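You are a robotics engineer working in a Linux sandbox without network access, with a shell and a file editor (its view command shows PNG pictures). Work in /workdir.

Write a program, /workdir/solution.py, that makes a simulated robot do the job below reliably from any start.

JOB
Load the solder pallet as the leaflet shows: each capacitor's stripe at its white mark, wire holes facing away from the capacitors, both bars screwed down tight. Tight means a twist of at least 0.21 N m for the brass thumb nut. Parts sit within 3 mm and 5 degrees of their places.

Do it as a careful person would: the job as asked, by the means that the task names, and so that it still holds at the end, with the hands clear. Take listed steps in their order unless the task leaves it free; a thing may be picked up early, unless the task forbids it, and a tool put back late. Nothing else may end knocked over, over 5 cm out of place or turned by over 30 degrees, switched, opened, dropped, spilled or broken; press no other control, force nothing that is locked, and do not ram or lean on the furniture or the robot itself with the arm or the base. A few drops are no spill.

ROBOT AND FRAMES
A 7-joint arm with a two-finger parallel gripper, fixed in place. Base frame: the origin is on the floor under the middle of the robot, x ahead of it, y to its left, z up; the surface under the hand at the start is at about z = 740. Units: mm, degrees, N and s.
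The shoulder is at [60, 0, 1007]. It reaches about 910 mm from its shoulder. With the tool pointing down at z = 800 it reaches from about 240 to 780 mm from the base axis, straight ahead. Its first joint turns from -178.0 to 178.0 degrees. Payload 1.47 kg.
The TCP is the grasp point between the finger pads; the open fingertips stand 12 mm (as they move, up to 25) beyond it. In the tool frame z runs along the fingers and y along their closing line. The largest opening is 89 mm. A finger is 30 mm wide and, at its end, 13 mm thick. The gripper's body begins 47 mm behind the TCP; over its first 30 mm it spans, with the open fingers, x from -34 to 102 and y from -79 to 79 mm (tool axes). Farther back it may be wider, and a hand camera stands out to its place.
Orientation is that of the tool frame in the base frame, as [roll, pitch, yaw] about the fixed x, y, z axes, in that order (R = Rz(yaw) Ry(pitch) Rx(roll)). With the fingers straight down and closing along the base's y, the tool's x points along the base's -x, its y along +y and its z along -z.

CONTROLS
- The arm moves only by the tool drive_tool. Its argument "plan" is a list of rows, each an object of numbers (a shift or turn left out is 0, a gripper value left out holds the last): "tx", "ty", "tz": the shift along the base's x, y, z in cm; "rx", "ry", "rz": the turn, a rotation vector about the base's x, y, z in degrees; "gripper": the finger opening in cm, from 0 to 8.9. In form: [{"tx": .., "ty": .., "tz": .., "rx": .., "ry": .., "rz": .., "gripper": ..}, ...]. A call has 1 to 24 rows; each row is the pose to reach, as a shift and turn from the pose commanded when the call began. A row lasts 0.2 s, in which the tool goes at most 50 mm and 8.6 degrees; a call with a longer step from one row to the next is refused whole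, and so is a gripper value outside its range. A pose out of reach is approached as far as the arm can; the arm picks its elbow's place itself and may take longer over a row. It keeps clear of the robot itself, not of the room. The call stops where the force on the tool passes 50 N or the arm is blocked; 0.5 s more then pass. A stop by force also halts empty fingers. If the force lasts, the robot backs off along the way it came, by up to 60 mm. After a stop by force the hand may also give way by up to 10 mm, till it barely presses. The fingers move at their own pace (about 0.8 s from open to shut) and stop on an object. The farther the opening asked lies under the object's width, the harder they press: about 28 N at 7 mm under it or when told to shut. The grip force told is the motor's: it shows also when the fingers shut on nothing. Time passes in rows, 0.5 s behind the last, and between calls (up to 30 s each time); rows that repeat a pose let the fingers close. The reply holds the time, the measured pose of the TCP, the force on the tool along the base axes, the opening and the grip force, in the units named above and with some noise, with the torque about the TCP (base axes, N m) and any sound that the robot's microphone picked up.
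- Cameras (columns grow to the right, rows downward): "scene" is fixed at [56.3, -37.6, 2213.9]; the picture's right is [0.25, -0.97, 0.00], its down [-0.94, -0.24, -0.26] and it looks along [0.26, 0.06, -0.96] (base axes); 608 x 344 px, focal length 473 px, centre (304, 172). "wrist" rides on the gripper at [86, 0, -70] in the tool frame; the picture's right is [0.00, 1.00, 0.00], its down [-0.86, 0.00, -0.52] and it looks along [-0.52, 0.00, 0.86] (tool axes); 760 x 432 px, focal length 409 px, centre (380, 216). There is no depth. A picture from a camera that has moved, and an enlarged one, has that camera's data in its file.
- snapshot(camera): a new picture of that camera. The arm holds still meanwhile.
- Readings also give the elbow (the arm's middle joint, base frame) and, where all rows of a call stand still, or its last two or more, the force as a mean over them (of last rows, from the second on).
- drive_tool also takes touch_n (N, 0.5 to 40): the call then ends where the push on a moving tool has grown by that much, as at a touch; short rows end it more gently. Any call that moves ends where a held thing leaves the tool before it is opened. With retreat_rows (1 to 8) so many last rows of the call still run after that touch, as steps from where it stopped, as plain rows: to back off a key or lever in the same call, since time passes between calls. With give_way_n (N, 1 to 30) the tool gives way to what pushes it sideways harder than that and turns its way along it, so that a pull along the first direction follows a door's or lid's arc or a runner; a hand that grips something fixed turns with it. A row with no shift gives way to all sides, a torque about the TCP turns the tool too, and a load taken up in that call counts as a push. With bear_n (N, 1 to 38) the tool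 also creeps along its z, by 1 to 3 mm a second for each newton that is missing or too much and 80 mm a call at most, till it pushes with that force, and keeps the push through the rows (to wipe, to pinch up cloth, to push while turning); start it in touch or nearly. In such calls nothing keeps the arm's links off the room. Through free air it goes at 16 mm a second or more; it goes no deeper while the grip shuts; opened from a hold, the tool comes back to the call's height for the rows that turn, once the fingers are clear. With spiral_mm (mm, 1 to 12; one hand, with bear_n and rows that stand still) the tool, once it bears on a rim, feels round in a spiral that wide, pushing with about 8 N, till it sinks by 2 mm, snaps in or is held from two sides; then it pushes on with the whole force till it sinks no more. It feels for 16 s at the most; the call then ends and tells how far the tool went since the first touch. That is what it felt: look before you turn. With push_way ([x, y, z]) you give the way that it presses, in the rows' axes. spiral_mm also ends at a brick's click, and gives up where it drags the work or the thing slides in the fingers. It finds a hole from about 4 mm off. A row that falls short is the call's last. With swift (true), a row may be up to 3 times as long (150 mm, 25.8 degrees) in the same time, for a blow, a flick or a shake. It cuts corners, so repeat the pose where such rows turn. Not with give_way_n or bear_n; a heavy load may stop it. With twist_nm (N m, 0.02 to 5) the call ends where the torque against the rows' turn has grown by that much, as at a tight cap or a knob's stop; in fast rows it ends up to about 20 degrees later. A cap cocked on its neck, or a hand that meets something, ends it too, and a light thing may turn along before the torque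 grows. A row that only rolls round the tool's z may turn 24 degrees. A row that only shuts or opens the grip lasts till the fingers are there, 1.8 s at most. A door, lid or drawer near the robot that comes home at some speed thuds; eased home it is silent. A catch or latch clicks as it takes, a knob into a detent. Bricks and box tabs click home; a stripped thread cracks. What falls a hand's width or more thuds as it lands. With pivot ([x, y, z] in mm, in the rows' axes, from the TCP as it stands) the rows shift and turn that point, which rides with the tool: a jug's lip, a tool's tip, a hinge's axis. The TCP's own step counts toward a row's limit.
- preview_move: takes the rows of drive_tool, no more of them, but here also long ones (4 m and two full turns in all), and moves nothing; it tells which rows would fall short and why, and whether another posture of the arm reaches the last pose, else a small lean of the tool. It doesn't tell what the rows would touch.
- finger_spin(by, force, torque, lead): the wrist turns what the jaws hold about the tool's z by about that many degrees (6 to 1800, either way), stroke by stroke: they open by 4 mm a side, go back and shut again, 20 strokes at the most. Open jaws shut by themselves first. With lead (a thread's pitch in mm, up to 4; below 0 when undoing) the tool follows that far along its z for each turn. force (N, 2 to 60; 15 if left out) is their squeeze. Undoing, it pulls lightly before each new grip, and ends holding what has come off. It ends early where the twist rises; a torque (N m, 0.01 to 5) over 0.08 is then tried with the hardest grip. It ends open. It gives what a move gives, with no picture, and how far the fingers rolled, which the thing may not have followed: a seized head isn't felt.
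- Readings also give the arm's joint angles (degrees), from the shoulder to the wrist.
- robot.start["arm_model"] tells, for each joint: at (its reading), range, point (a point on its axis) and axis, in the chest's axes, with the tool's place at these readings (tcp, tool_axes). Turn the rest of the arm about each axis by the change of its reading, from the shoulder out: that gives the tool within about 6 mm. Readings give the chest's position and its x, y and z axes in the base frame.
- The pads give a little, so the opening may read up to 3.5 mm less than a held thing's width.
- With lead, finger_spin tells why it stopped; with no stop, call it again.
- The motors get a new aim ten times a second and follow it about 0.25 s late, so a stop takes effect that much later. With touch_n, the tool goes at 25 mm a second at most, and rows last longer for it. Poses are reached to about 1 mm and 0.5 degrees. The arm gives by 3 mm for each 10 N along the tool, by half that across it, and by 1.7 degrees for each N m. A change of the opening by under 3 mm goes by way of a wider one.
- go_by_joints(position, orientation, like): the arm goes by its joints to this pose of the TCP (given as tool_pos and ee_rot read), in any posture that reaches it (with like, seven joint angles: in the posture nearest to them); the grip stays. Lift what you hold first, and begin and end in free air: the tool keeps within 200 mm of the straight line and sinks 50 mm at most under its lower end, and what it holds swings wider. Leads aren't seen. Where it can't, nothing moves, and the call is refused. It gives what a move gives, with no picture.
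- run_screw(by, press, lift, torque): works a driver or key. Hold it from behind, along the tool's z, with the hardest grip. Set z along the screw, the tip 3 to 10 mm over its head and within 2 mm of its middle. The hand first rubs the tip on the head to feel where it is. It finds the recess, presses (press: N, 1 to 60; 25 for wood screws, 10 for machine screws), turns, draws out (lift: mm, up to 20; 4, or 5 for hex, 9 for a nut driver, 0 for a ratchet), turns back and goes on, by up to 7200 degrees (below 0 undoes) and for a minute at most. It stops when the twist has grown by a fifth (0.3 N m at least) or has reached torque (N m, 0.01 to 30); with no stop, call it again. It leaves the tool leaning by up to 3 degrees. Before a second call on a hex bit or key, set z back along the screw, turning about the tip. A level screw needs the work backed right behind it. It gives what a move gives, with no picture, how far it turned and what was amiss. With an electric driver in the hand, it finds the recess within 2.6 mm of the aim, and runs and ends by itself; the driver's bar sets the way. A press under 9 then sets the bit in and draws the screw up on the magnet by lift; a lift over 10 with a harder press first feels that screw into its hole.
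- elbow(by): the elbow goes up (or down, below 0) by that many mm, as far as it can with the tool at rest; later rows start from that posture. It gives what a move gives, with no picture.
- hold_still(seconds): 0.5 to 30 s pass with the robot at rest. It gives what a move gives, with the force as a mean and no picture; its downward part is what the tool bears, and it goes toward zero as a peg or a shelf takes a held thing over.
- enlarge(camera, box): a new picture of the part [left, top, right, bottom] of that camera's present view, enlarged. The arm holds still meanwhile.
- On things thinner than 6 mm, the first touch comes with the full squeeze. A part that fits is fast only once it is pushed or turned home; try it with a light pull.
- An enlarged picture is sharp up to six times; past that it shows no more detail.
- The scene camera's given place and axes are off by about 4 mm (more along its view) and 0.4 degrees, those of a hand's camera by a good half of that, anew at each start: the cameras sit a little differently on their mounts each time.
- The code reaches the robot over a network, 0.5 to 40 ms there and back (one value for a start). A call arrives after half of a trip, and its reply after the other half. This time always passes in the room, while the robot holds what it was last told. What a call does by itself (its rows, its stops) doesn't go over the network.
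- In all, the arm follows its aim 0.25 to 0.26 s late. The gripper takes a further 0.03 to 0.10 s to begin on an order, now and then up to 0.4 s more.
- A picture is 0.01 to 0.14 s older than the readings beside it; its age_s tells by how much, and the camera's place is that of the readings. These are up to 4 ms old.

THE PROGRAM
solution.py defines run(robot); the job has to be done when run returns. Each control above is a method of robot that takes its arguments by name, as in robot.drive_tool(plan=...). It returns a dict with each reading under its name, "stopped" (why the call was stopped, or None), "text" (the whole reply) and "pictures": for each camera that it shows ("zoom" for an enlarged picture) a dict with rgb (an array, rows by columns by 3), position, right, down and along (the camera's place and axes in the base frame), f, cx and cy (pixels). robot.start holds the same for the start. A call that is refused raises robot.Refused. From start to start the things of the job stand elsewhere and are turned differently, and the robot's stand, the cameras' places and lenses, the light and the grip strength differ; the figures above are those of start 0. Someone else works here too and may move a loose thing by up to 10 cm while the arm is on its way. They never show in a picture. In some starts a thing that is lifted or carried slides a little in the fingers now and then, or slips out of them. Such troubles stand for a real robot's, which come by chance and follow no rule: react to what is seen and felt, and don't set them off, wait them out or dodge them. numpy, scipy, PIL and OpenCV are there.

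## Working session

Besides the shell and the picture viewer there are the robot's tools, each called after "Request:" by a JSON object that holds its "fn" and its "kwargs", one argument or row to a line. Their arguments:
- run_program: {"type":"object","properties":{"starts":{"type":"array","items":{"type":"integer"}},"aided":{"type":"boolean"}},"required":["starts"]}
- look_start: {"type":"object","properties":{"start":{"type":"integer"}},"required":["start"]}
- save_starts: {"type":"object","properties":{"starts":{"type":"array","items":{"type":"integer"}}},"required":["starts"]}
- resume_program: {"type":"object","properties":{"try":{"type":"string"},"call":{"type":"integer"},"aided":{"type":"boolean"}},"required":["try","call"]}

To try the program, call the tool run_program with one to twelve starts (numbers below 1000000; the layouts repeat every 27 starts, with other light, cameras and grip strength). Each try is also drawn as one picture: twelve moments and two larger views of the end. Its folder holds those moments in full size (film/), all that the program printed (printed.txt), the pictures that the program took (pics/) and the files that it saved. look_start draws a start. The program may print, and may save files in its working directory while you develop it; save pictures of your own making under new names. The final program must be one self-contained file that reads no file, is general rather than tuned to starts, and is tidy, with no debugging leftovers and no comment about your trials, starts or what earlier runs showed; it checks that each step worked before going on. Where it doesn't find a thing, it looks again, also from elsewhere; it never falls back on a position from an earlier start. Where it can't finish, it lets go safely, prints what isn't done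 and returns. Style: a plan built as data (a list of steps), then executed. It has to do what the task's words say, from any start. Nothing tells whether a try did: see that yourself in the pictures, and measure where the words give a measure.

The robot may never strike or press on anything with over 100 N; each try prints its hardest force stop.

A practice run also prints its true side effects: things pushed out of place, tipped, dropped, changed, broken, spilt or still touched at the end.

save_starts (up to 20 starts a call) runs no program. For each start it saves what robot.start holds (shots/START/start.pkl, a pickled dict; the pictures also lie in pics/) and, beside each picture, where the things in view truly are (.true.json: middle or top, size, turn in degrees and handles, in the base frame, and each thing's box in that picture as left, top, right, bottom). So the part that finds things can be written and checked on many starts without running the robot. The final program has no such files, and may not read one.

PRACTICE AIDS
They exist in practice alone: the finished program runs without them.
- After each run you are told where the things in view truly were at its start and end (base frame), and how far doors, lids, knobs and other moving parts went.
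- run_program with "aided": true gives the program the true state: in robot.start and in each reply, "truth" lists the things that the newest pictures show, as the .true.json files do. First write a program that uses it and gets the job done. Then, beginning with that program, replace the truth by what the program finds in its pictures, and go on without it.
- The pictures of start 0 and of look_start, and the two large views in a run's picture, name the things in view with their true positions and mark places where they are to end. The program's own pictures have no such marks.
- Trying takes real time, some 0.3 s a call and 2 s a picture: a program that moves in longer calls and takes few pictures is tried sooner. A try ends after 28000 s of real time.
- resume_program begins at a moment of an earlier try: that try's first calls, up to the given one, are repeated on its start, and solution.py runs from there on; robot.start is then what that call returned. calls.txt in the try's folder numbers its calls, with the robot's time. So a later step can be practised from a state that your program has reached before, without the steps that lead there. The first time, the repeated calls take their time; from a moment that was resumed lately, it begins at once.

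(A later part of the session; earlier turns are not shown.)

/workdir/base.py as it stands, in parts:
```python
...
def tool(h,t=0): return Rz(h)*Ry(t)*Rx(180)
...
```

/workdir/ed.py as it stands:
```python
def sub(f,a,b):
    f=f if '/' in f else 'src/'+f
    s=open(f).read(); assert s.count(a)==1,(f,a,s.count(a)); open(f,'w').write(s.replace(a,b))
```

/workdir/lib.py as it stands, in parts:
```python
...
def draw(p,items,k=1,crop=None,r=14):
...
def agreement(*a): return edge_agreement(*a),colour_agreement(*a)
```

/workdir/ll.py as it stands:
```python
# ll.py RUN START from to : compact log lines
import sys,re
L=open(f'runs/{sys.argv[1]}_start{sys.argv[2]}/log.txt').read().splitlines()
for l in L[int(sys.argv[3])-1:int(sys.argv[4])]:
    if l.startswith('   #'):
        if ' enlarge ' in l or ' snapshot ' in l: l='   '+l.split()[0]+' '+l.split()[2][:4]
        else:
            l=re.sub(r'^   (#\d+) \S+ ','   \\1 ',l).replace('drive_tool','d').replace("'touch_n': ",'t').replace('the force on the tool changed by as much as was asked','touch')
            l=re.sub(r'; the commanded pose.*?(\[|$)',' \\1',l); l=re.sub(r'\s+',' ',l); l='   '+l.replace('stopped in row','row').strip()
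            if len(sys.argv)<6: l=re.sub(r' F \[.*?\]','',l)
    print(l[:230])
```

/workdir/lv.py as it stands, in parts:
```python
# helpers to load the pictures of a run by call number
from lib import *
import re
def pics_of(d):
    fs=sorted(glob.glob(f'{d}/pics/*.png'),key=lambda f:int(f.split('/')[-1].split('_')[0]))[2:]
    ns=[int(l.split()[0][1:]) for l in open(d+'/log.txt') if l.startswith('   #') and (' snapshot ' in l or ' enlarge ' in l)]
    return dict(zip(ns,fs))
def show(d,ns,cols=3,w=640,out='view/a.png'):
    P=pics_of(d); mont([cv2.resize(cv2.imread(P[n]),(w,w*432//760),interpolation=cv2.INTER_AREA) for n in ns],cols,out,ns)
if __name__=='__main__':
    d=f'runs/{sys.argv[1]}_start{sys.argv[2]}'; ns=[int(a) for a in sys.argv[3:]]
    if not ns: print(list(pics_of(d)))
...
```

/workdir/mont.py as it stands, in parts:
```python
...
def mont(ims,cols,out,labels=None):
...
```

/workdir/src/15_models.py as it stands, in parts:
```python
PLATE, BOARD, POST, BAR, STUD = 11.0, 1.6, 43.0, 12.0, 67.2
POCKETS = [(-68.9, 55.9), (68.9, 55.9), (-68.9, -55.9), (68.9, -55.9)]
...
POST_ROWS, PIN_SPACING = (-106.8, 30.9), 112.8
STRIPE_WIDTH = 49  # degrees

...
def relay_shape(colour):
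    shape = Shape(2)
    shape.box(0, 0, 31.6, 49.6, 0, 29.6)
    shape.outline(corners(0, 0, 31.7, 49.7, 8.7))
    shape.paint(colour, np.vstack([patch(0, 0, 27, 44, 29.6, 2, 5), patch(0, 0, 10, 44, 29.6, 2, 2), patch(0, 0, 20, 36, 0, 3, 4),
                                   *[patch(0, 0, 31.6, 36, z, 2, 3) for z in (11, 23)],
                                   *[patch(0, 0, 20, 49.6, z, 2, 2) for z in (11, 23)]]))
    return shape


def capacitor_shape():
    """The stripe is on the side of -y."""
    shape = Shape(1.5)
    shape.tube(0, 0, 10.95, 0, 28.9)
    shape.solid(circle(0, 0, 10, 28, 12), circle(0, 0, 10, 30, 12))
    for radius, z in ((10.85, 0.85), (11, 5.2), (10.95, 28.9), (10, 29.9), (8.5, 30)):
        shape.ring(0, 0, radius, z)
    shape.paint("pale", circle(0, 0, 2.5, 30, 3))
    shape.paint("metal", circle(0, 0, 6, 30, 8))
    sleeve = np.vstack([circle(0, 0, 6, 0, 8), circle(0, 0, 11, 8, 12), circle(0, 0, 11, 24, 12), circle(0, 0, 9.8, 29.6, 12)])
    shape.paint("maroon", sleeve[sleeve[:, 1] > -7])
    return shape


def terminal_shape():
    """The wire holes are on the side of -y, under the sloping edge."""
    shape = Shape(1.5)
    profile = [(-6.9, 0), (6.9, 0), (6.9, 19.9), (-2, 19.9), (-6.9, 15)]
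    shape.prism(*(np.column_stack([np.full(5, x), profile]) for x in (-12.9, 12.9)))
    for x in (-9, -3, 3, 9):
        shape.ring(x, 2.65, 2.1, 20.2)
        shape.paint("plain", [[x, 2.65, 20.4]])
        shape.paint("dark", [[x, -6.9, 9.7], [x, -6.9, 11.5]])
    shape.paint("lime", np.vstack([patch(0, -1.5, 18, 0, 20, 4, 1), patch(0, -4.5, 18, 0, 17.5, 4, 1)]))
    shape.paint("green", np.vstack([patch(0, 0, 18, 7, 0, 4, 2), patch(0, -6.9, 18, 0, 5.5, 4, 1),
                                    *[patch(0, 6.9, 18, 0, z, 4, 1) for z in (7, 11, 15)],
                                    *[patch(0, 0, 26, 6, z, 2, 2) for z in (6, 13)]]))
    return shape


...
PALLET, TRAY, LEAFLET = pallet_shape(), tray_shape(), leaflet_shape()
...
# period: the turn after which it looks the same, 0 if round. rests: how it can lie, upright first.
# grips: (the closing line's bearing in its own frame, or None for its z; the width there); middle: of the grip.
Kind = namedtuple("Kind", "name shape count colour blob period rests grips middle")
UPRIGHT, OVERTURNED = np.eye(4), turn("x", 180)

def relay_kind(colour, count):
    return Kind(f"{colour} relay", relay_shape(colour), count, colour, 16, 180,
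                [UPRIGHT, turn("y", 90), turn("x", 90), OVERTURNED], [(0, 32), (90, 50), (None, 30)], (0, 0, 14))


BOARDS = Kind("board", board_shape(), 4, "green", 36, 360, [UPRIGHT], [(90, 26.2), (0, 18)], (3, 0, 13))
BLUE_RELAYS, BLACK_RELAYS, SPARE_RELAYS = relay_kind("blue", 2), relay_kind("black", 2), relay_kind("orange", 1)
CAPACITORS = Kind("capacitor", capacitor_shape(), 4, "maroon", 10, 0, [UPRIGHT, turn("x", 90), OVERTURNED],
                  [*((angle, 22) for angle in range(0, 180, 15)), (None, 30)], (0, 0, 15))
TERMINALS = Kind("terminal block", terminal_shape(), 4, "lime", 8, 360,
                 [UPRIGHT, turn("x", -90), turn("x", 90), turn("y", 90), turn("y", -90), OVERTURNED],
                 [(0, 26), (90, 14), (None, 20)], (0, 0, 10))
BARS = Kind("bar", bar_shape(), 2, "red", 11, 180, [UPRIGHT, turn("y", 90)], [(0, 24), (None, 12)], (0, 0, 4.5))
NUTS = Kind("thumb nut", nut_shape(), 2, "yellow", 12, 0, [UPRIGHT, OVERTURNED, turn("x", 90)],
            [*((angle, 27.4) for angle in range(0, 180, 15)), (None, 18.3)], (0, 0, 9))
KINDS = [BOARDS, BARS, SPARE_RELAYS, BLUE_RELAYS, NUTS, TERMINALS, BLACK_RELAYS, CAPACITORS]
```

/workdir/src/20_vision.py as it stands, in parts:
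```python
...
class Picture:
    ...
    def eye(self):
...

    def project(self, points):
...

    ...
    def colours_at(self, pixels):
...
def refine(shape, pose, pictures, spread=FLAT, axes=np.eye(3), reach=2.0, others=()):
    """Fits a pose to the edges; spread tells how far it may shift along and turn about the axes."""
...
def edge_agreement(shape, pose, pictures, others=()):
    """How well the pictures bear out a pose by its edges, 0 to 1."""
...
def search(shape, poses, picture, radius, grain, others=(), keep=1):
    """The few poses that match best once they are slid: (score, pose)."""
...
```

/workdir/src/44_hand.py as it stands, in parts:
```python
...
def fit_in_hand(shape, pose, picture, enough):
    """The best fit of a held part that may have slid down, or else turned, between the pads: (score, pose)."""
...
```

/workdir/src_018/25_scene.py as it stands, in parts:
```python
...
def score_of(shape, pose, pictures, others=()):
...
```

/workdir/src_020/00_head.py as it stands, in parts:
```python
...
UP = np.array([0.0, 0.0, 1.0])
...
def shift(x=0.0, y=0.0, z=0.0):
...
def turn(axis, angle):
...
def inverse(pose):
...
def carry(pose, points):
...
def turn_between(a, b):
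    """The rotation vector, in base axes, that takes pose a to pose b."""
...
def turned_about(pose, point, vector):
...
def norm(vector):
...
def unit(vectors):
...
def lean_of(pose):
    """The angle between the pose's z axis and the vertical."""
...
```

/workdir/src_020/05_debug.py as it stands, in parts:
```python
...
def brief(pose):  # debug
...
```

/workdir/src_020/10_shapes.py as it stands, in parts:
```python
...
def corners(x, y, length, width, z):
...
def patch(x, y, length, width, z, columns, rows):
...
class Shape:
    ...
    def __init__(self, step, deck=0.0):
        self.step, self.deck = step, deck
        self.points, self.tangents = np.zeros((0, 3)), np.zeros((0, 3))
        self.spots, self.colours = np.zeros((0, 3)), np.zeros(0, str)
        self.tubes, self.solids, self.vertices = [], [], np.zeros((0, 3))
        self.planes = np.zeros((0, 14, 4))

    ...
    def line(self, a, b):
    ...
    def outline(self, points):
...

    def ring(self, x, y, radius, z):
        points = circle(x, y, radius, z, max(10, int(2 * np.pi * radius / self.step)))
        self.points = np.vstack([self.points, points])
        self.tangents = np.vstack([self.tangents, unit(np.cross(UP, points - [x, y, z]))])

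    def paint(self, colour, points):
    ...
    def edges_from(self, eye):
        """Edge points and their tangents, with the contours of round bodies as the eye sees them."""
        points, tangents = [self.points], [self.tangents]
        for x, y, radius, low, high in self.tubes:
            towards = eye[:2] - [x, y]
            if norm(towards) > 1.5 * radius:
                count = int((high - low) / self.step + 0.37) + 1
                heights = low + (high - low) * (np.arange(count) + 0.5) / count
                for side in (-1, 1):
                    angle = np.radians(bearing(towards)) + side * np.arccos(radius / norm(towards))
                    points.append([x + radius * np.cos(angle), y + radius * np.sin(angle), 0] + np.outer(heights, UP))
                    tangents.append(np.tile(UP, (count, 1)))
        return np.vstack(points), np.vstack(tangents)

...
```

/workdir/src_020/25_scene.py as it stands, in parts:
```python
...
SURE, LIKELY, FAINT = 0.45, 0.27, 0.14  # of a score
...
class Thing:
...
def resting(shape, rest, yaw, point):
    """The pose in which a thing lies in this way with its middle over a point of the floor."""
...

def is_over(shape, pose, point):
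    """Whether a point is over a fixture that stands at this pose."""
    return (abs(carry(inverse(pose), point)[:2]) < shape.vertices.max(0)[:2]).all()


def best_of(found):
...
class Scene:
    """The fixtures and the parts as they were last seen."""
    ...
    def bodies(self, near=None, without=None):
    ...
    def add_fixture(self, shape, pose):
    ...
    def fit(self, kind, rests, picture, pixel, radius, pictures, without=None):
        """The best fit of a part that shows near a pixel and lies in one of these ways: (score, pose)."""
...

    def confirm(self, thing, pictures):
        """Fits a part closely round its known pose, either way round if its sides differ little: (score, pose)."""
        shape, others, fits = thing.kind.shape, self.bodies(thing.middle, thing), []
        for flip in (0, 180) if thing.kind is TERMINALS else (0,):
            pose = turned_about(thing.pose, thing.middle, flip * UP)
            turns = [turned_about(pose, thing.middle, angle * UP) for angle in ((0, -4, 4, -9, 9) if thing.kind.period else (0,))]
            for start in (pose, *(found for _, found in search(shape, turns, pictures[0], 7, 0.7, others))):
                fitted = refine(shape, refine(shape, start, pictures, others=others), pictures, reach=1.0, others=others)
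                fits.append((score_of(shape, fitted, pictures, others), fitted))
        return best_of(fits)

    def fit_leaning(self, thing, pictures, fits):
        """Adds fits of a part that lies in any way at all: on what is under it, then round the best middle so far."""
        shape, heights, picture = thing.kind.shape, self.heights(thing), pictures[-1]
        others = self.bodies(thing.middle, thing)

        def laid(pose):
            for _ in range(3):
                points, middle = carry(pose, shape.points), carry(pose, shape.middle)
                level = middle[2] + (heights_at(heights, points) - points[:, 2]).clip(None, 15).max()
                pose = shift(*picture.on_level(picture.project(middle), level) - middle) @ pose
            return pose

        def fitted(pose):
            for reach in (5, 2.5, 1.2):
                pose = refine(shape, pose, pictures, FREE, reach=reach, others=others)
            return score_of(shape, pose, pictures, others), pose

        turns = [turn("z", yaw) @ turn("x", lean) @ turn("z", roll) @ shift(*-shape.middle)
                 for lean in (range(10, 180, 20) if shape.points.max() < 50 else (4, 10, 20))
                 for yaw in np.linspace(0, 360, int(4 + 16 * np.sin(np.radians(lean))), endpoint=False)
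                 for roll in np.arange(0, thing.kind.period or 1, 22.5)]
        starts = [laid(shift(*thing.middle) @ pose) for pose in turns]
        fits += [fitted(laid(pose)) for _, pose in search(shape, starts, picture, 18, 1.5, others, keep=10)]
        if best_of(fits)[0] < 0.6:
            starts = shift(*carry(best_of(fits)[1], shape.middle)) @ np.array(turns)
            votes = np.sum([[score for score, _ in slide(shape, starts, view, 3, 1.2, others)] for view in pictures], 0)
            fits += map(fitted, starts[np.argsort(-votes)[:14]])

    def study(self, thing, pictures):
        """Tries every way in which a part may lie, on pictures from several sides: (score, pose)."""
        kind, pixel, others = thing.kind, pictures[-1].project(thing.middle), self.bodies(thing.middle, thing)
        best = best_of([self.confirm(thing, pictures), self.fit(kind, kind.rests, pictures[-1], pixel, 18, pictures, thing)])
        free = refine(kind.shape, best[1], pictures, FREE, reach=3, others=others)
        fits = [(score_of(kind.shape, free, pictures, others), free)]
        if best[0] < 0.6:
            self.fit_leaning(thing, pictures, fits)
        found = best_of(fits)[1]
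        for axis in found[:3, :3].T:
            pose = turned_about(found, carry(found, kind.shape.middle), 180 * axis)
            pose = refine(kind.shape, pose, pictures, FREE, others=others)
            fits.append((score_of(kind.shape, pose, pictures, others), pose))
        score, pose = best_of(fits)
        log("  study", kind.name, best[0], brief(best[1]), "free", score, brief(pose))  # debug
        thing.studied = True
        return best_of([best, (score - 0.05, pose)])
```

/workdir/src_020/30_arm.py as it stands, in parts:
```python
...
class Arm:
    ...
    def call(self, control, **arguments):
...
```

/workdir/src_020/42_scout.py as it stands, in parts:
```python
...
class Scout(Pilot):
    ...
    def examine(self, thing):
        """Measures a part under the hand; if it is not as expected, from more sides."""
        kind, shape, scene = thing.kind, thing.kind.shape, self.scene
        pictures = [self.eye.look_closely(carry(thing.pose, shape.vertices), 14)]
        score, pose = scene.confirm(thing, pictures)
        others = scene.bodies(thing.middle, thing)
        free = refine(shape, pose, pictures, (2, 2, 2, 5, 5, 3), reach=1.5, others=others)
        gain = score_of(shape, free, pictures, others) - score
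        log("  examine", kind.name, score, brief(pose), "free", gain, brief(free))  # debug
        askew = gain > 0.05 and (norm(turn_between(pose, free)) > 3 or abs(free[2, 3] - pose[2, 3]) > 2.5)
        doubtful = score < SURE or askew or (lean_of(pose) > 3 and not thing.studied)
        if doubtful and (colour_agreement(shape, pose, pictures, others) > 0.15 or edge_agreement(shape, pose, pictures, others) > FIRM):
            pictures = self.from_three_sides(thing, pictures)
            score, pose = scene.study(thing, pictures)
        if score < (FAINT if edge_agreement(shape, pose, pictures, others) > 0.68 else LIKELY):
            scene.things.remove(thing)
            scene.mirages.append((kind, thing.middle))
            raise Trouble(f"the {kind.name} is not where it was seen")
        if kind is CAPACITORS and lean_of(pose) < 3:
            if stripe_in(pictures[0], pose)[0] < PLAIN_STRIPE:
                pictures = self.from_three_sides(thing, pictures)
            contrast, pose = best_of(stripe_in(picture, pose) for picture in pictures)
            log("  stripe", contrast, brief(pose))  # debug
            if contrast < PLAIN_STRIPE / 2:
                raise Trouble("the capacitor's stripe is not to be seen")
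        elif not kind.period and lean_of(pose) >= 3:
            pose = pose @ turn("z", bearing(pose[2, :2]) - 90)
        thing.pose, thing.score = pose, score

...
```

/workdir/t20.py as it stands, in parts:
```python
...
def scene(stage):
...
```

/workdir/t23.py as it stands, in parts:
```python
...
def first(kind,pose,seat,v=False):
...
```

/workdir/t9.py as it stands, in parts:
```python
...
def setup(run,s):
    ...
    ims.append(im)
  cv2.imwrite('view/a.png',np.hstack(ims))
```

View /workdir/runs/020_start91/film.png

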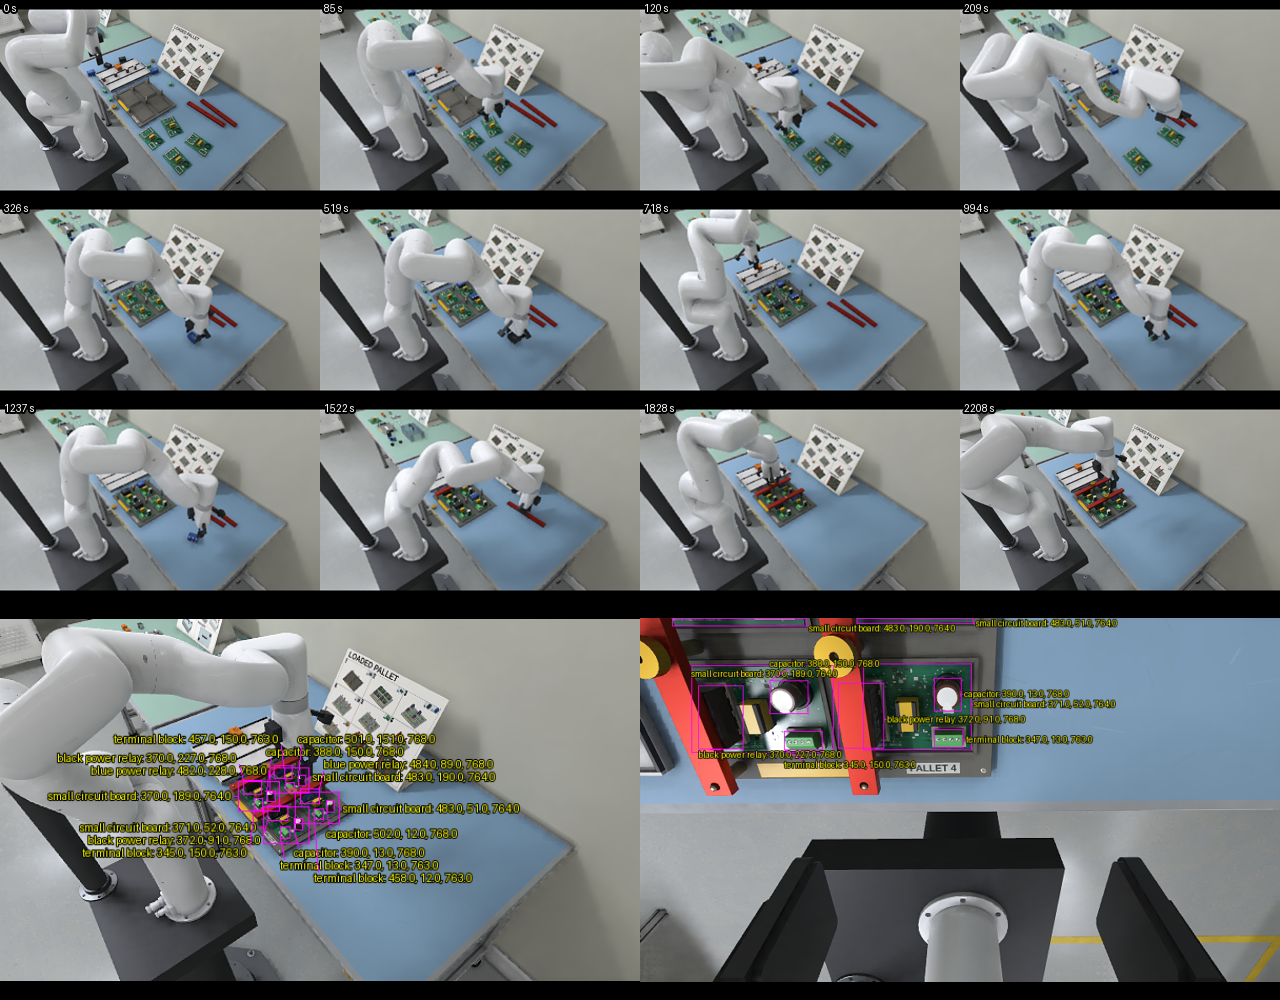

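```bash
cd /workdir && export OMP_NUM_THREADS=1 OPENBLAS_NUM_THREADS=1 && cat > t28.py <<'E'
from t9 import *
pic,P,pal,L=setup('020',91); sh=BLUE_RELAYS.shape; ims=[]
def face(p,T,f,ur,vr):
    u,v=np.meshgrid(np.arange(*ur,.15),np.arange(*vr,-.15)); im=p.colours_at(p.project(carry(T,f(u,v))))[:,:,::-1].astype(np.uint8).copy()
    for a in range(-25,26,5): cv2.line(im,(int((a-ur[0])/.15),0),(int((a-ur[0])/.15),6+6*(a==0)),(255,0,255))
    for b in range(-15,31,5): cv2.putText(im,'-%d'%b,(0,int((vr[0]-b)/.15)+3),0,.3,(255,0,255))
    return cv2.copyMakeBorder(im,0,260-im.shape[0],0,0,0)
for n,c,yaw in ((684,(476.1,-247.1,740),29.1),(203,(334.7,339.3,752),17.5)):
    p=pic(n,60); best=[]
    for r in (90,-90):
        T=resting(sh,turn('y',r),yaw,np.array(c))
        for k in (3,1.5): T=refine(sh,T,[p],reach=k)
        best.append((edge_agreement(sh,T,[p]),T,r))
    print([round(b[0],2) for b in best]); _,T,r=max(best,key=lambda b:b[0])
    ims.append(face(p,T,lambda u,v:np.stack([0*u-15.8*np.sign(r),u,v],-1),(-28,28),(33,-3)))
    ims.append(face(p,T,lambda u,v:np.stack([v,u,0*u+(29.6 if n==684 else 0)],-1),(-28,28),(18,-18)))
p=pic(194,50); T=shift(*p.tool[:3,3])
ims.append(cv2.resize(cv2.imread(P[709]),(ims[0].shape[1],260))); ims.append(cv2.resize(cv2.imread(P[711]),(ims[0].shape[1],260)));ims.append(cv2.resize(cv2.imread(P[713]),(ims[0].shape[1],260))); ims.append(cv2.resize(cv2.imread(P[226]),(ims[0].shape[1],260)))
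mont(ims,4,'view/a.png')
E
python t28.py
```

```text
[0.92, 0.78]
[0.78, 0.92]
```

View /workdir/view/a.png

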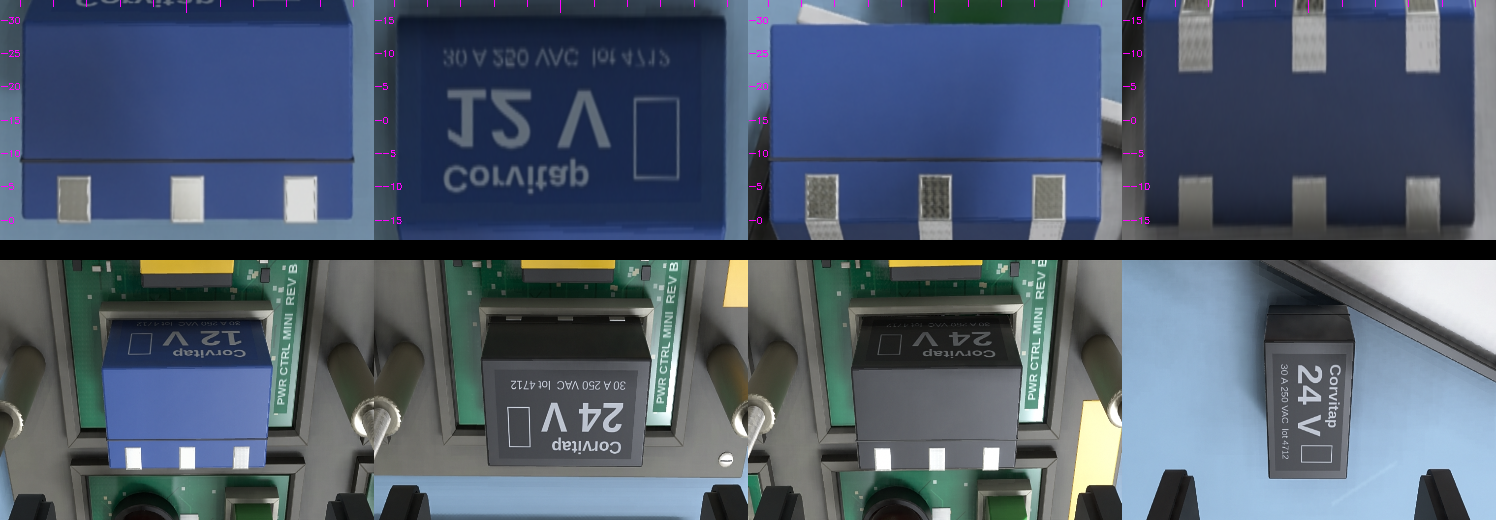

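```bash
cd /workdir && export OMP_NUM_THREADS=1 OPENBLAS_NUM_THREADS=1 && python - <<'E'
from ed import sub
sub('10_shapes.py','''        self.tubes, self.solids, self.vertices = [], [], np.zeros((0, 3))
''','''        self.markings, self.tubes, self.solids, self.vertices = [], [], [], np.zeros((0, 3))
''')
sub('10_shapes.py','''    def ring(self, x, y, radius, z):''','''    def markings_on(self, facing, outlines):
        """Outlines on a face; they count only while that face is seen fairly from the front."""
        start = len(self.points)
        for points in outlines:
            self.outline(points)
        self.markings.append((slice(start, len(self.points)), facing))

    def ring(self, x, y, radius, z):''')
sub('10_shapes.py','''        points, tangents = [self.points], [self.tangents]
''','''        counted = np.ones(len(self.points), bool)
        for part, facing in self.markings:
            counted[part] = unit(eye - self.points[part.start]) @ facing > 0.25
        points, tangents = [self.points[counted]], [self.tangents[counted]]
''')
sub('15_models.py','''    shape.outline(corners(0, 0, 31.7, 49.7, 8.7))
    shape.paint(colour, np.vstack([patch(0, 0, 27, 44, 29.6, 2, 5), patch(0, 0, 10, 44, 29.6, 2, 2), patch(0, 0, 20, 36, 0, 3, 4),
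''','''    shape.outline(corners(0, 0, 31.7, 49.7, 8.7))
    for side in (-1, 1):
        shape.markings_on((side, 0, 0), [corners(3.3, y, 6.6, 4.9, 15.9 * side)[:, ::-1] for y in RELAY_PINS])
        shape.markings_on(-UP, [corners(11.9 * side, y, 8, 4.9, 0) for y in RELAY_PINS])
    shape.paint(colour, np.vstack([patch(0, 0, 27, 44, 29.6, 2, 5), patch(0, 0, 10, 44, 29.6, 2, 2), patch(0, 0, 10, 36, 0, 3, 4),
''')
sub('15_models.py','STRIPE_WIDTH = 49  # degrees','RELAY_PINS, TERMINAL_SCREWS = (-17, 0, 17), (-9, -3, 3, 9)\nSTRIPE_WIDTH = 49  # degrees')
sub('15_models.py','''    for x in (-9, -3, 3, 9):
''','''    shape.markings_on((0, -1, 0), [corners(x, 10.6, 4, 5.3, -6.9)[:, [0, 2, 1]] for x in TERMINAL_SCREWS])
    for x in TERMINAL_SCREWS:
''')
sub('15_models.py','''# grips: (the closing line's bearing in its own frame, or None for its z; the width there); middle: of the grip.
Kind = namedtuple("Kind", "name shape count colour blob period rests grips middle")''','''# grips: (the closing line's bearing in its own frame, or None for its z; the width there); middle: of the grip.
# likes: the turns after which it looks nearly the same.
Kind = namedtuple("Kind", "name shape count colour blob period rests grips middle likes", defaults=[()])''')
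sub('15_models.py','''[(0, 32), (90, 50), (None, 30)], (0, 0, 14))''','''[(0, 32), (90, 50), (None, 30)], (0, 0, 14),
                [turn("y", angle) for angle in (90, 180, 270)])''')
sub('15_models.py','''(None, 30)], (0, 0, 15))''','''(None, 30)], (0, 0, 15), [OVERTURNED])''')
sub('15_models.py','''(None, 20)], (0, 0, 10))''','''(None, 20)], (0, 0, 10), [turn(axis, 180) for axis in "xyz"])''')
sub('15_models.py','''(None, 18.3)], (0, 0, 9))''','''(None, 18.3)], (0, 0, 9), [OVERTURNED])''')
old=open('src/25_scene.py').read()
a=old.index('    def confirm'); b=old.index('    def fit_leaning')
new='''    def confirm(self, thing, pictures):
        """Fits a part closely round its known pose, and round each that looks like it: (score, pose), the best first."""
        shape, others = thing.kind.shape, self.bodies(thing.middle, thing)

        def fitted(start):
            pose = refine(shape, refine(shape, start, pictures, others=others), pictures, reach=1.0, others=others)
            return score_of(shape, pose, pictures, others), pose

        def fit_round(pose):
            turns = [turned_about(pose, thing.middle, angle * UP) for angle in ((0, -4, 4, -9, 9) if thing.kind.period else (0,))]
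            return best_of(map(fitted, [pose, *(found for _, found in search(shape, turns, pictures[0], 7, 0.7, others))]))

        return sorted(map(fit_round, look_alikes(thing.kind, thing.pose)), key=lambda item: -item[0])

'''
open('src/25_scene.py','w').write(old[:a]+new+old[b:])
sub('25_scene.py','''def is_over(''','''def look_alikes(kind, pose):
    """A pose, and those in which the part would look nearly the same, on the same floor."""
    poses = [pose @ turned_about(np.eye(4), kind.shape.middle, turn_between(UPRIGHT, like)) for like in (UPRIGHT, *kind.likes)]
    lowest = [carry(other, kind.shape.vertices)[:, 2].min() for other in poses]
    return [shift(z=lowest[0] - low) @ other for other, low in zip(poses, lowest)]


def is_over(''')
sub('25_scene.py','''best_of([self.confirm(thing, pictures), self.fit(''','''best_of([*self.confirm(thing, pictures), self.fit(''')
sub('25_scene.py','''        found = best_of(fits)[1]
        for axis in found[:3, :3].T:
            pose = turned_about(found, carry(found, kind.shape.middle), 180 * axis)
            pose = refine''','''        for pose in look_alikes(kind, best_of(fits)[1])[1:]:
            pose = refine''')
sub('42_scout.py','''        score, pose = scene.confirm(thing, pictures)
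''','''        (score, pose), *rivals = scene.confirm(thing, pictures)
''')
sub('42_scout.py','''        doubtful = score < SURE or askew or (lean_of(pose) > 3 and not thing.studied)
''','''        doubtful = score < SURE or askew or best_of(rivals)[0] > 0.92 * score or (lean_of(pose) > 3 and not thing.studied)
''')
sub('42_scout.py','''"free", gain, brief(free))  # debug''','''"free", gain, brief(free), "rival", best_of(rivals)[0])  # debug''')
E
cat > t29.py <<'E'
# re-run confirm on all examine pictures of runs: t29.py RUN kindname starts..
from t9 import *
import lib; lib.log=lambda *a:None
run,name=sys.argv[1:3]; out=[]
for s in map(int,sys.argv[3:]):
    pic,P,pal,L=setup(run,s); n=0
    sc=Scene(); sc.add_fixture(PALLET,pal)
    m=re.findall(r'fixture True \S+ \((.*?)\| (\S+)',L)[-1]; sc.add_fixture(TRAY,shift(*map(float,m[0].split()))@turn('z',float(m[1])))
    boards=[Thing(BOARDS,pal@shift(x,y,PLATE),1) for x,y in POCKETS]; step=''
    for l in L.splitlines():
        if l.startswith('STEP'): step=l[5:20]
        if l.startswith('   #'): n=int(l.split()[0][1:]); gap=float(l.split('gap ')[1].split()[0])
        m=re.match(r'  examine ([a-z ]*'+name+r'[a-z ]*) (\S+) \((.*?)\| (\S+) lean (\S+)\)',l)
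        if m and float(m[5])<1 and float(m[2])>.3 and n in P:
            kind=[k for k in KINDS if k.name==m[1]][0]
            th=Thing(kind,shift(*map(float,m[3].split()))@turn('z',float(m[4])),.8); sc.things=boards+[th]
            f=sc.confirm(th,[pic(n,gap)]); flip=norm(turn_between(th.pose,f[0][1]))>20
            out.append((f[0][0],f[1][0]/f[0][0]))
            if flip or f[1][0]>.88*f[0][0] or f[0][0]<.45: print(s,n,step,m[1],'old',m[2],'new',[round(a,2) for a,_ in f],brief(f[0][1]),'FLIP'*flip,flush=True)
print(name,len(out),np.percentile(out,(0,5,25,50,75,95,100),axis=0).T.round(2))
E
(python t29.py 020 relay 81 86 89 90 91 92 93 94 95 97 99 102 > o0.txt 2>&1 & python t29.py 019 relay 55 56 57 58 60 61 69 71 73 74 76 78 > o1.txt 2>&1; wait; cat o0.txt o1.txt)
```

```text
81 215 put a black rel black relay old 0.58 new [0.57, 0.55, 0.54, 0.52] (318.4 387.5 740.0 | 153.8 lean 0.0) 
91 203 put a blue rela blue relay old 0.56 new [0.84, 0.58, 0.55, 0.43] (349.3 343.9 767.8 | -157.7 lean 90.0) FLIP
91 224 put a blue rela blue relay old 0.59 new [0.89, 0.68, 0.59, 0.46] (483.6 73.7 768.4 | 97.0 lean 90.0) FLIP
91 226 put a black rel black relay old 0.42 new [0.44, 0.42, 0.34, 0.34] (418.2 559.1 769.6 | -156.9 lean 0.0) FLIP
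91 317 put a black rel black relay old 0.71 new [0.87, 0.66, 0.6, 0.52] (347.1 -177.4 755.8 | -137.1 lean 90.0) FLIP
91 340 put a black rel black relay old 0.54 new [0.74, 0.5, 0.41, 0.37] (371.9 105.6 768.4 | -57.3 lean 90.0) FLIP
91 616 check the parts blue relay old 0.66 new [0.93, 0.63, 0.52, 0.45] (483.5 73.5 768.4 | 18.4 lean 90.0) FLIP
91 684 check the parts blue relay old 0.67 new [0.93, 0.61, 0.48, 0.45] (463.5 -254.3 755.8 | -129.7 lean 90.0) FLIP
91 709 check the parts blue relay old 0.64 new [0.91, 0.59, 0.52, 0.42] (483.6 103.1 768.4 | 154.7 lean 90.0) FLIP
91 713 check the parts black relay old 0.52 new [0.71, 0.43, 0.4, 0.29] (372.0 105.5 768.4 | -143.1 lean 90.0) FLIP
93 264 put a black rel black relay old 0.57 new [0.57, 0.51, 0.48, 0.44] (420.8 38.5 752.6 | -89.7 lean 0.0) 
94 476 check the parts black relay old 0.52 new [0.53, 0.49, 0.42, 0.42] (420.5 27.8 752.6 | -90.0 lean 0.0) 
95 246 put a black rel black relay old 0.54 new [0.54, 0.5, 0.46, 0.4] (471.7 -61.0 752.6 | -89.6 lean 0.0) 
102 209 put a black rel black relay old 0.31 new [0.51, 0.47, 0.47, 0.3] (450.4 438.3 755.8 | -146.4 lean 90.0) FLIP
102 455 check the parts black relay old 0.50 new [0.51, 0.48, 0.46, 0.38] (421.8 77.6 752.6 | -90.0 lean 0.0) 
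relay 172 [[0.44 0.56 0.84 0.88 0.91 0.93 0.94]
 [0.48 0.52 0.56 0.58 0.63 0.87 0.96]]
56 231 put a black rel black relay old 0.59 new [0.59, 0.56, 0.54, 0.52] (449.0 407.2 740.0 | 120.6 lean 0.0) 
61 198 put a blue rela blue relay old 0.58 new [0.9, 0.51, 0.51, 0.51] (513.0 437.7 769.6 | -14.1 lean 0.0) FLIP
61 221 put a blue rela blue relay old 0.61 new [0.9, 0.65, 0.58, 0.53] (482.9 -110.4 782.2 | 90.8 lean 0.0) FLIP
61 224 put a black rel black relay old 0.43 new [0.52, 0.49, 0.46, 0.43] (650.2 228.5 755.8 | -59.9 lean 90.0) FLIP
61 246 put a black rel black relay old 0.60 new [0.92, 0.54, 0.52, 0.51] (311.1 -431.9 769.6 | -143.4 lean 0.0) FLIP
61 270 put a black rel black relay old 0.47 new [0.64, 0.46, 0.43, 0.42] (370.5 27.1 782.2 | 90.3 lean 0.0) FLIP
61 272 put a black rel black relay old 0.51 new [0.51, 0.49, 0.48, 0.39] (381.3 347.2 740.0 | 99.2 lean 0.0) 
61 507 check the parts blue relay old 0.62 new [0.91, 0.63, 0.58, 0.57] (482.6 -110.8 782.2 | 91.0 lean 0.0) FLIP
61 510 check the parts black relay old 0.55 new [0.72, 0.51, 0.47, 0.44] (371.0 27.3 782.2 | 90.3 lean 0.0) FLIP
78 285 put a black rel black relay old 0.51 new [0.51, 0.51, 0.49, 0.49] (417.2 283.9 752.0 | 122.4 lean 0.0) 
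relay 168 [[0.51 0.65 0.87 0.9  0.92 0.94 0.99]
 [0.5  0.53 0.56 0.58 0.63 0.79 0.99]]
```

```bash
cd /workdir && export OMP_NUM_THREADS=1 OPENBLAS_NUM_THREADS=1; python - <<'E'
from ed import sub
old=open('src/15_models.py').read()
a=old.index('    shape.paint(colour, np.vstack([patch(0, 0, 27, 44'); b=old.index('def capacitor_shape')
new='''    for angle, height in ((0, 14.8), (90, 15.8), (180, 14.8), (270, 15.8)):
        face = np.vstack([patch(0, 0, 24, 17, height, 2, 2), patch(0, 0, 24, 45, height, 3, 2)])
        shape.paint(colour, carry(shift(z=14.8) @ turn("y", angle), face))
    shape.paint(colour, np.vstack([patch(0, 0, 16, 49.6, z, 2, 2) for z in (6.8, 22.8)]))
    return shape


'''
open('src/15_models.py','w').write(old[:a]+new+old[b:])
E
(python t29.py 020 relay 81 86 89 90 91 92 93 94 95 97 99 102 > o0.txt 2>&1 & python t29.py 019 relay 55 56 57 58 60 61 69 71 73 74 76 78 > o1.txt 2>&1; wait; cat o0.txt o1.txt)
```

```text
91 203 put a blue rela blue relay old 0.56 new [0.87, 0.65, 0.6, 0.53] (349.3 343.9 767.8 | -157.7 lean 90.0) FLIP
91 224 put a blue rela blue relay old 0.59 new [0.9, 0.75, 0.67, 0.62] (483.6 73.7 768.4 | 97.0 lean 90.0) FLIP
91 317 put a black rel black relay old 0.71 new [0.89, 0.62, 0.6, 0.53] (347.1 -177.4 755.8 | -137.1 lean 90.0) FLIP
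91 340 put a black rel black relay old 0.54 new [0.63, 0.5, 0.4, 0.4] (371.9 105.6 768.4 | -57.3 lean 90.0) FLIP
91 616 check the parts blue relay old 0.66 new [0.93, 0.67, 0.58, 0.54] (483.5 73.5 768.4 | 18.4 lean 90.0) FLIP
91 684 check the parts blue relay old 0.67 new [0.93, 0.65, 0.6, 0.52] (463.5 -254.3 755.8 | -129.7 lean 90.0) FLIP
91 709 check the parts blue relay old 0.64 new [0.91, 0.69, 0.58, 0.58] (483.6 103.1 768.4 | 154.7 lean 90.0) FLIP
91 713 check the parts black relay old 0.52 new [0.59, 0.5, 0.38, 0.37] (372.0 105.5 768.4 | -143.1 lean 90.0) FLIP
relay 172 [[0.59 0.66 0.81 0.87 0.9  0.93 0.94]
 [0.6  0.61 0.62 0.64 0.67 0.77 0.84]]
61 198 put a blue rela blue relay old 0.58 new [0.9, 0.68, 0.64, 0.59] (513.0 437.7 769.6 | -14.1 lean 0.0) FLIP
61 221 put a blue rela blue relay old 0.61 new [0.9, 0.78, 0.65, 0.62] (482.9 -110.4 782.2 | 90.8 lean 0.0) FLIP
61 246 put a black rel black relay old 0.60 new [0.91, 0.7, 0.67, 0.59] (311.1 -431.9 769.6 | -143.4 lean 0.0) FLIP
61 270 put a black rel black relay old 0.47 new [0.72, 0.62, 0.45, 0.44] (370.5 27.1 782.2 | 90.3 lean 0.0) FLIP
61 507 check the parts blue relay old 0.62 new [0.91, 0.79, 0.64, 0.61] (482.6 -110.8 782.2 | 91.0 lean 0.0) FLIP
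61 510 check the parts black relay old 0.55 new [0.8, 0.68, 0.52, 0.52] (371.0 27.3 782.2 | 90.3 lean 0.0) FLIP
relay 168 [[0.62 0.74 0.86 0.9  0.92 0.94 0.99]
 [0.6  0.61 0.62 0.63 0.67 0.75 0.87]]
```

```bash
cd /workdir && export OMP_NUM_THREADS=1 OPENBLAS_NUM_THREADS=1 && (for k in terminal capacitor nut; do python t29.py 020 $k 81 86 89 90 91 92 93 94 95 97 99 102; done > o0.txt 2>&1 & for k in terminal capacitor nut; do python t29.py 019 $k 55 56 57 58 60 61 69 71 73 74 76 78; done > o1.txt 2>&1; wait; head -n 40 o0.txt o1.txt)
```

```text
==> o0.txt <==
89 399 put a terminal  terminal block old 0.35 new [0.5, 0.47, 0.39, 0.29] (612.5 322.3 771.9 | -154.7 lean 0.0) FLIP
89 419 put a terminal  terminal block old 0.36 new [0.5, 0.44, 0.4, 0.29] (663.9 331.5 771.9 | -155.1 lean 0.0) FLIP
89 492 put a terminal  terminal block old 0.31 new [0.47, 0.45, 0.37, 0.35] (513.8 -329.8 759.9 | 72.0 lean 0.0) FLIP
89 577 put a terminal  terminal block old 0.71 new [0.83, 0.74, 0.53, 0.39] (568.6 408.3 740.0 | -102.4 lean 0.0) 
90 450 put a terminal  terminal block old 0.58 new [0.77, 0.75, 0.61, 0.13] (714.2 441.5 740.0 | -30.1 lean 0.0) FLIP
91 743 check the parts terminal block old 0.61 new [0.85, 0.75, 0.55, 0.29] (471.1 -251.6 740.0 | -0.1 lean 0.0) 
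95 446 put a terminal  terminal block old 0.40 new [0.89, 0.66, 0.57, 0.48] (576.8 391.8 740.0 | 161.4 lean 0.0) FLIP
terminal 158 [[0.47 0.81 0.84 0.85 0.87 0.89 0.91]
 [0.48 0.61 0.64 0.65 0.74 0.87 0.97]]
capacitor 143 [[0.48 0.55 0.62 0.68 0.73 0.76 0.8 ]
 [0.   0.22 0.32 0.37 0.4  0.45 0.48]]
91 964 put a thumb nut thumb nut old 0.34 new [0.3, 0.21] (426.4 89.3 801.6 | 120.1 lean 0.0) 
nut 45 [[0.3  0.78 0.82 0.84 0.86 0.88 0.97]
 [0.35 0.39 0.4  0.41 0.43 0.47 0.69]]

==> o1.txt <==
76 603 put a terminal  terminal block old 0.44 new [0.91, 0.73, 0.63, 0.4] (558.9 -138.8 752.6 | -89.6 lean 0.0) FLIP
terminal 176 [[0.75 0.82 0.84 0.86 0.87 0.89 0.91]
 [0.45 0.58 0.64 0.65 0.68 0.81 0.88]]
capacitor 148 [[0.54 0.6  0.68 0.73 0.75 0.78 0.84]
 [0.   0.23 0.32 0.36 0.4  0.47 0.53]]
nut 39 [[0.68 0.78 0.83 0.85 0.86 0.88 0.88]
 [0.35 0.38 0.4  0.41 0.43 0.48 0.5 ]]
```

```bash
cd /workdir && export OMP_NUM_THREADS=1 OPENBLAS_NUM_THREADS=1 && python ll.py 020 91 918 990 F | cut -c1-190 | grep -v "prev\|snap\|follow"; cat > t30.py <<'E'
# t30.py RUN START call.. : in-hand fits at check_hold pictures
from t9 import *
run,s=sys.argv[1],int(sys.argv[2]); pic,P,pal,L=setup(run,s); ims=[]; kind=None; n=0
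for l in L.splitlines():
    if l.startswith('   #'): n=int(l.split()[0][1:]); gap=float(l.split('gap ')[1].split()[0])
    m=re.match(r'  examine ([a-z ]*) \d',l)
    if m: kind=[k for k in KINDS if k.name==m[1]][0]
    if l.startswith('  hold') and str(n) in sys.argv[3:]:
        pose=np.eye(4); pose[:3]=np.array(l.split('was [')[1][:-1].split(),float).reshape(3,4); pose[:3,:3]=Rotation.from_matrix(pose[:3,:3]).as_matrix()
        p=pic(n,gap); T=p.tool@pose; sh=kind.shape; sc,F=fit_in_hand(sh,T,p,.9)
        print(n,np.round(agreement(sh,T,[p]),2),np.round(agreement(sh,F,[p]),2),(inverse(p.tool)@F-pose)[:3,3].round(2),(turn_between(T,F)@p.tool[:3,:3]).round(1))
        ims+=[cv2.resize(draw(p,[(sh,X)],1,r=20),(570,324)) for X in (T,F)]
mont(ims,2 if len(ims)<6 else 4,'view/a.png')
E
python t30.py 020 91 632 669
```

```text
   #616 enla
  examine blue relay 0.66 (483.8 87.8 752.6 | -90.8 lean 0.0) free 0.09 (484.1 88.9 752.5 | -90.1 lean 4.1)
   #617 d 20 (495.9 88.7 861.0 | -18.0 lean 0.0) gap 88.90 F [-0.3, -0.7, 0.9] q [ 27 4 -15 131 1 45 28]
   #618 enla
   #619 d 21 (475.2 81.3 858.6 | -137.9 lean 0.2) gap 88.90 F [-0.6, -0.7, 0.4] q [ 27 0 -16 136 0 44 149]
   #620 enla
  study blue relay 0.43 (484.7 89.9 751.0 | 90.0 lean 0.0) free 0.60 (483.4 73.9 769.0 | -53.7 lean 90.3)
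  sits the far right board [  0.13 -15.66  16.39] [-90.26   0.7   -0.79]
  move 11.27 50 (484.0 109.3 786.8 | -91.2 lean 50.3) -> (485.5 -241.0 775.4 | 30.0 lean 40.0)
   #623 d 17 (482.8 108.2 814.4 | -91.0 lean 50.2) gap 57.90 F [-0.4, -0.9, 0.3] q [ 45 29 -13 113 -35 74 144]
   #624 d 3 (484.3 109.9 815.4 | -91.0 lean 50.2) gap 57.90 F [-0.5, 0.0, 0.4] q [ 45 30 -13 112 -35 74 144]
   #625 d 3 (484.3 109.9 815.4 | -91.0 lean 50.2) gap 57.90 F [-0.4, -0.2, 0.4] q [ 45 30 -13 112 -35 74 144]
   #626 d 3 (483.5 109.1 815.5 | -91.1 lean 50.2) gap 57.90 F [-0.5, 0.0, -0.1] q [ 45 29 -13 112 -35 74 144]
   #627 d 8 {t6} (484.4 110.3 787.0 | -91.1 lean 50.2) gap 57.90 F [-0.8, 0.1, -0.3] q [ 45 33 -13 112 -35 72 146]
   #628 d 2 (484.3 110.3 787.1 | -91.1 lean 50.2) gap 49.80 F [0.1, -0.5, 0.2] q [ 45 33 -13 112 -35 72 146]
   #629 d 3 (483.2 109.7 795.5 | -91.1 lean 50.2) gap 49.80 F [-0.6, 0.4, -0.3] q [ 45 32 -13 112 -35 72 145]
   #630 d 24 (487.0 -240.5 841.8 | 29.7 lean 40.0) gap 49.80 F [0.6, -0.2, -0.9] q [ -6 34 -13 96 -22 80 -39]
   #631 d 4 (486.7 -241.1 821.7 | 30.0 lean 40.1) gap 49.80 F [0.5, 0.4, 0.0] q [ -6 36 -12 96 -22 78 -38]
   #632 enla
  hold 0.29 0.76 4.15 [ 1.75 -0.    1.26] [-0.  8.  0.] was [-0.77 -0.   -0.64  9.43 -0.    1.    0.   -0.13  0.64  0.01 -0.77 39.6 ]
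  SLID
TROUBLE the blue relay has turned too far in the fingers
   #633 d 24 (487.4 -240.5 863.1 | -113.7 lean 41.8) gap 49.80 F [1.2, 0.1, -0.5] q [ 15 40 -40 94 -8 81 101]
   #634 d 10 (488.9 -238.9 823.6 | -150.2 lean 42.1) gap 49.80 F [-0.5, 0.7, -0.7] q [ 19 47 -45 94 -1 78 127]
   #635 enla
  hold 0.92 0.94 0.11 [-0.05  0.07  0.06] [ 0.    0.08 -0.  ] was [-0.67 -0.   -0.74 11.18 -0.    1.    0.   -0.13  0.74  0.01 -0.67 40.86]
   #636 d 2 (488.0 -240.4 824.4 | -149.7 lean 42.1) gap 49.80 F [-0.1, 0.5, -0.8] q [ 19 46 -45 94 -2 77 127]
   #637 d 9 {t4} (486.7 -240.5 791.4 | -149.7 lean 42.1) gap 49.80 F [-0.4, -0.5, -0.3] q [ 18 50 -43 95 0 74 128]
   #638 d 14 {t4} (486.7 -240.7 779.1 | -149.8 lean 42.1) gap 49.80 F [0.3, -0.6, 0.9] q [ 17 51 -43 95 0 73 128] row 11: touch
   #639 d 2 (486.7 -240.7 779.1 | -149.8 lean 42.1) gap 58.50 F [-0.5, 0.1, 0.4] q [ 17 51 -43 95 0 73 128]
   #640 d 6 (487.1 -241.3 839.0 | -149.8 lean 42.0) gap 58.50 F [-0.8, 0.7, 0.9] q [ 20 45 -46 94 -2 78 127]
   #641 elbow 0 {'by': 300} (486.9 -241.0 838.7 | -149.8 lean 42.0) gap 58.50 F [-0.3, -0.6, 0.0] q [ -4 36 -15 94 -22 82 140]
   #642 d 15 (470.3 -214.1 966.7 | -91.4 lean 31.2) gap 88.80 F [0.4, -0.6, 0.2] q [ -4 -6 -11 129 -39 56 98]
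   #644 d 23 (437.0 -268.4 965.3 | 28.2 lean 30.8) gap 88.80 F [0.1, 0.3, 0.0] q [ 23 -17 -66 131 19 48 -84]
  move 8.23 50 (480.6 -244.1 773.4 | 30.0 lean 40.0) -> (454.8 -258.8 768.7 | 30.0 lean 50.0)
   #648 elbow 0 {'by': 300} (437.1 -268.4 965.4 | 28.2 lean 30.7) gap 88.80 F [0.1, 0.5, -0.5] q [ 15 -13 -59 130 24 50 -88]
   #649 d 15 (513.9 -225.1 827.1 | 30.2 lean 39.6) gap 59.90 F [-0.3, 0.6, 0.3] q [ 18 47 -43 90 0 79 -52]
   #650 enla
  examine blue relay 0.66 (457.7 -257.2 755.8 | 34.2 lean 90.0) free 0.01 (457.9 -257.1 755.7 | 38.2 lean 89.3)
   #651 elbow 0 {'by': 300} (514.3 -224.6 827.1 | 30.2 lean 39.6) gap 59.90 F [-0.5, -0.1, -0.6] q [ -7 39 -10 89 -21 82 -37]
   #652 d 12 (475.4 -240.7 848.4 | 58.4 lean 0.4) gap 88.60 F [-0.1, -0.2, 0.2] q [-28 11 -2 124 0 45 -89]
   #653 enla
   #654 d 17 (478.5 -256.7 848.1 | -31.5 lean 0.3) gap 88.60 F [-0.4, 0.2, 0.1] q [-19 13 -12 122 4 45 -2]
   #655 enla
  study blue relay 0.74 (458.3 -257.0 755.8 | 7.2 lean 90.0) free 0.78 (458.5 -256.9 756.1 | 174.4 lean 89.7)
  sits the far right board [ -25.06 -346.53    3.2 ] [-81.07  46.27 -46.07]
  move 8.20 50 (485.9 -240.6 766.3 | -149.3 lean 60.0) -> (479.1 -244.8 772.1 | 30.0 lean 30.0)
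   #658 d 2 (478.5 -256.8 849.0 | -31.5 lean 0.3) gap 88.60 F [0.6, -0.2, -0.1] q [-19 13 -12 122 4 46 -2]
   #659 d 24 (486.5 -240.3 800.5 | -149.1 lean 60.2) gap 57.90 F [0.4, 0.0, 0.1] q [ 11 57 -32 80 -15 91 136]
   #660 d 2 (486.8 -240.2 801.0 | -149.1 lean 60.1) gap 57.90 F [-0.3, -0.1, 0.7] q [ 11 57 -32 80 -15 91 136]
   #661 d 3 (486.1 -241.2 800.0 | -149.1 lean 60.2) gap 57.90 F [0.8, -0.2, -0.6] q [ 11 57 -32 81 -15 91 136]
   #662 d 9 {t6} (485.3 -242.4 766.1 | -149.1 lean 60.2) gap 57.90 F [0.6, -0.2, -0.1] q [ 10 61 -32 80 -14 89 137]
   #663 d 2 (485.3 -242.4 766.4 | -149.2 lean 60.2) gap 49.80 F [-0.2, 0.2, 0.0] q [ 10 61 -32 80 -14 89 137]
   #664 d 3 (485.3 -242.3 774.9 | -149.2 lean 60.1) gap 49.80 F [0.1, 0.8, -0.1] q [ 10 60 -32 80 -14 89 137]
   #665 d 4 (485.1 -240.7 849.9 | -149.1 lean 60.2) gap 49.80 F [1.2, 0.2, -1.1] q [ 13 52 -35 82 -17 94 133]
   #666 elbow 0 {'by': 300} (485.4 -241.2 850.4 | -149.8 lean 60.0) gap 49.80 F [0.8, -0.2, -1.0] q [ -5 47 -9 80 -32 100 144]
   #667 d 24 (479.0 -244.7 852.0 | 5.1 lean 33.3) gap 49.80 F [0.6, 0.9, -1.3] q [-35 29 19 100 -33 80 -11]
   #668 d 9 (478.5 -245.0 814.8 | 30.2 lean 29.7) gap 49.80 F [-0.4, -0.7, -0.4] q [-40 31 23 104 -34 73 -30]
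   #669 enla
  hold 0.30 0.75 8.53 [ 2.77 -0.06  3.91] [ 0.   16.07 -0.  ] was [-0.87 -0.   -0.5   6.06  0.    1.   -0.    0.09  0.5  -0.   -0.87 31.91]
  SLID
TROUBLE the blue relay has turned too far in the fingers
   #670 d 24 (484.7 -242.0 860.0 | -113.2 lean 41.8) gap 49.80 F [0.0, 0.8, -0.6] q [-16 33 0 94 -29 86 115]
   #671 d 10 (484.4 -242.2 820.5 | -149.5 lean 44.2) gap 49.80 F [-0.3, 0.4, -1.7] q [-12 38 -4 93 -28 84 145]
632 [0.86 1.  ] [0.92 1.  ] [-0.32  0.06  0.03] [ 0. -0. -0.]
669 [0.91 1.  ] [0.91 1.  ] [-0.15  0.03  0.13] [ 0.   0.1 -0. ]
```

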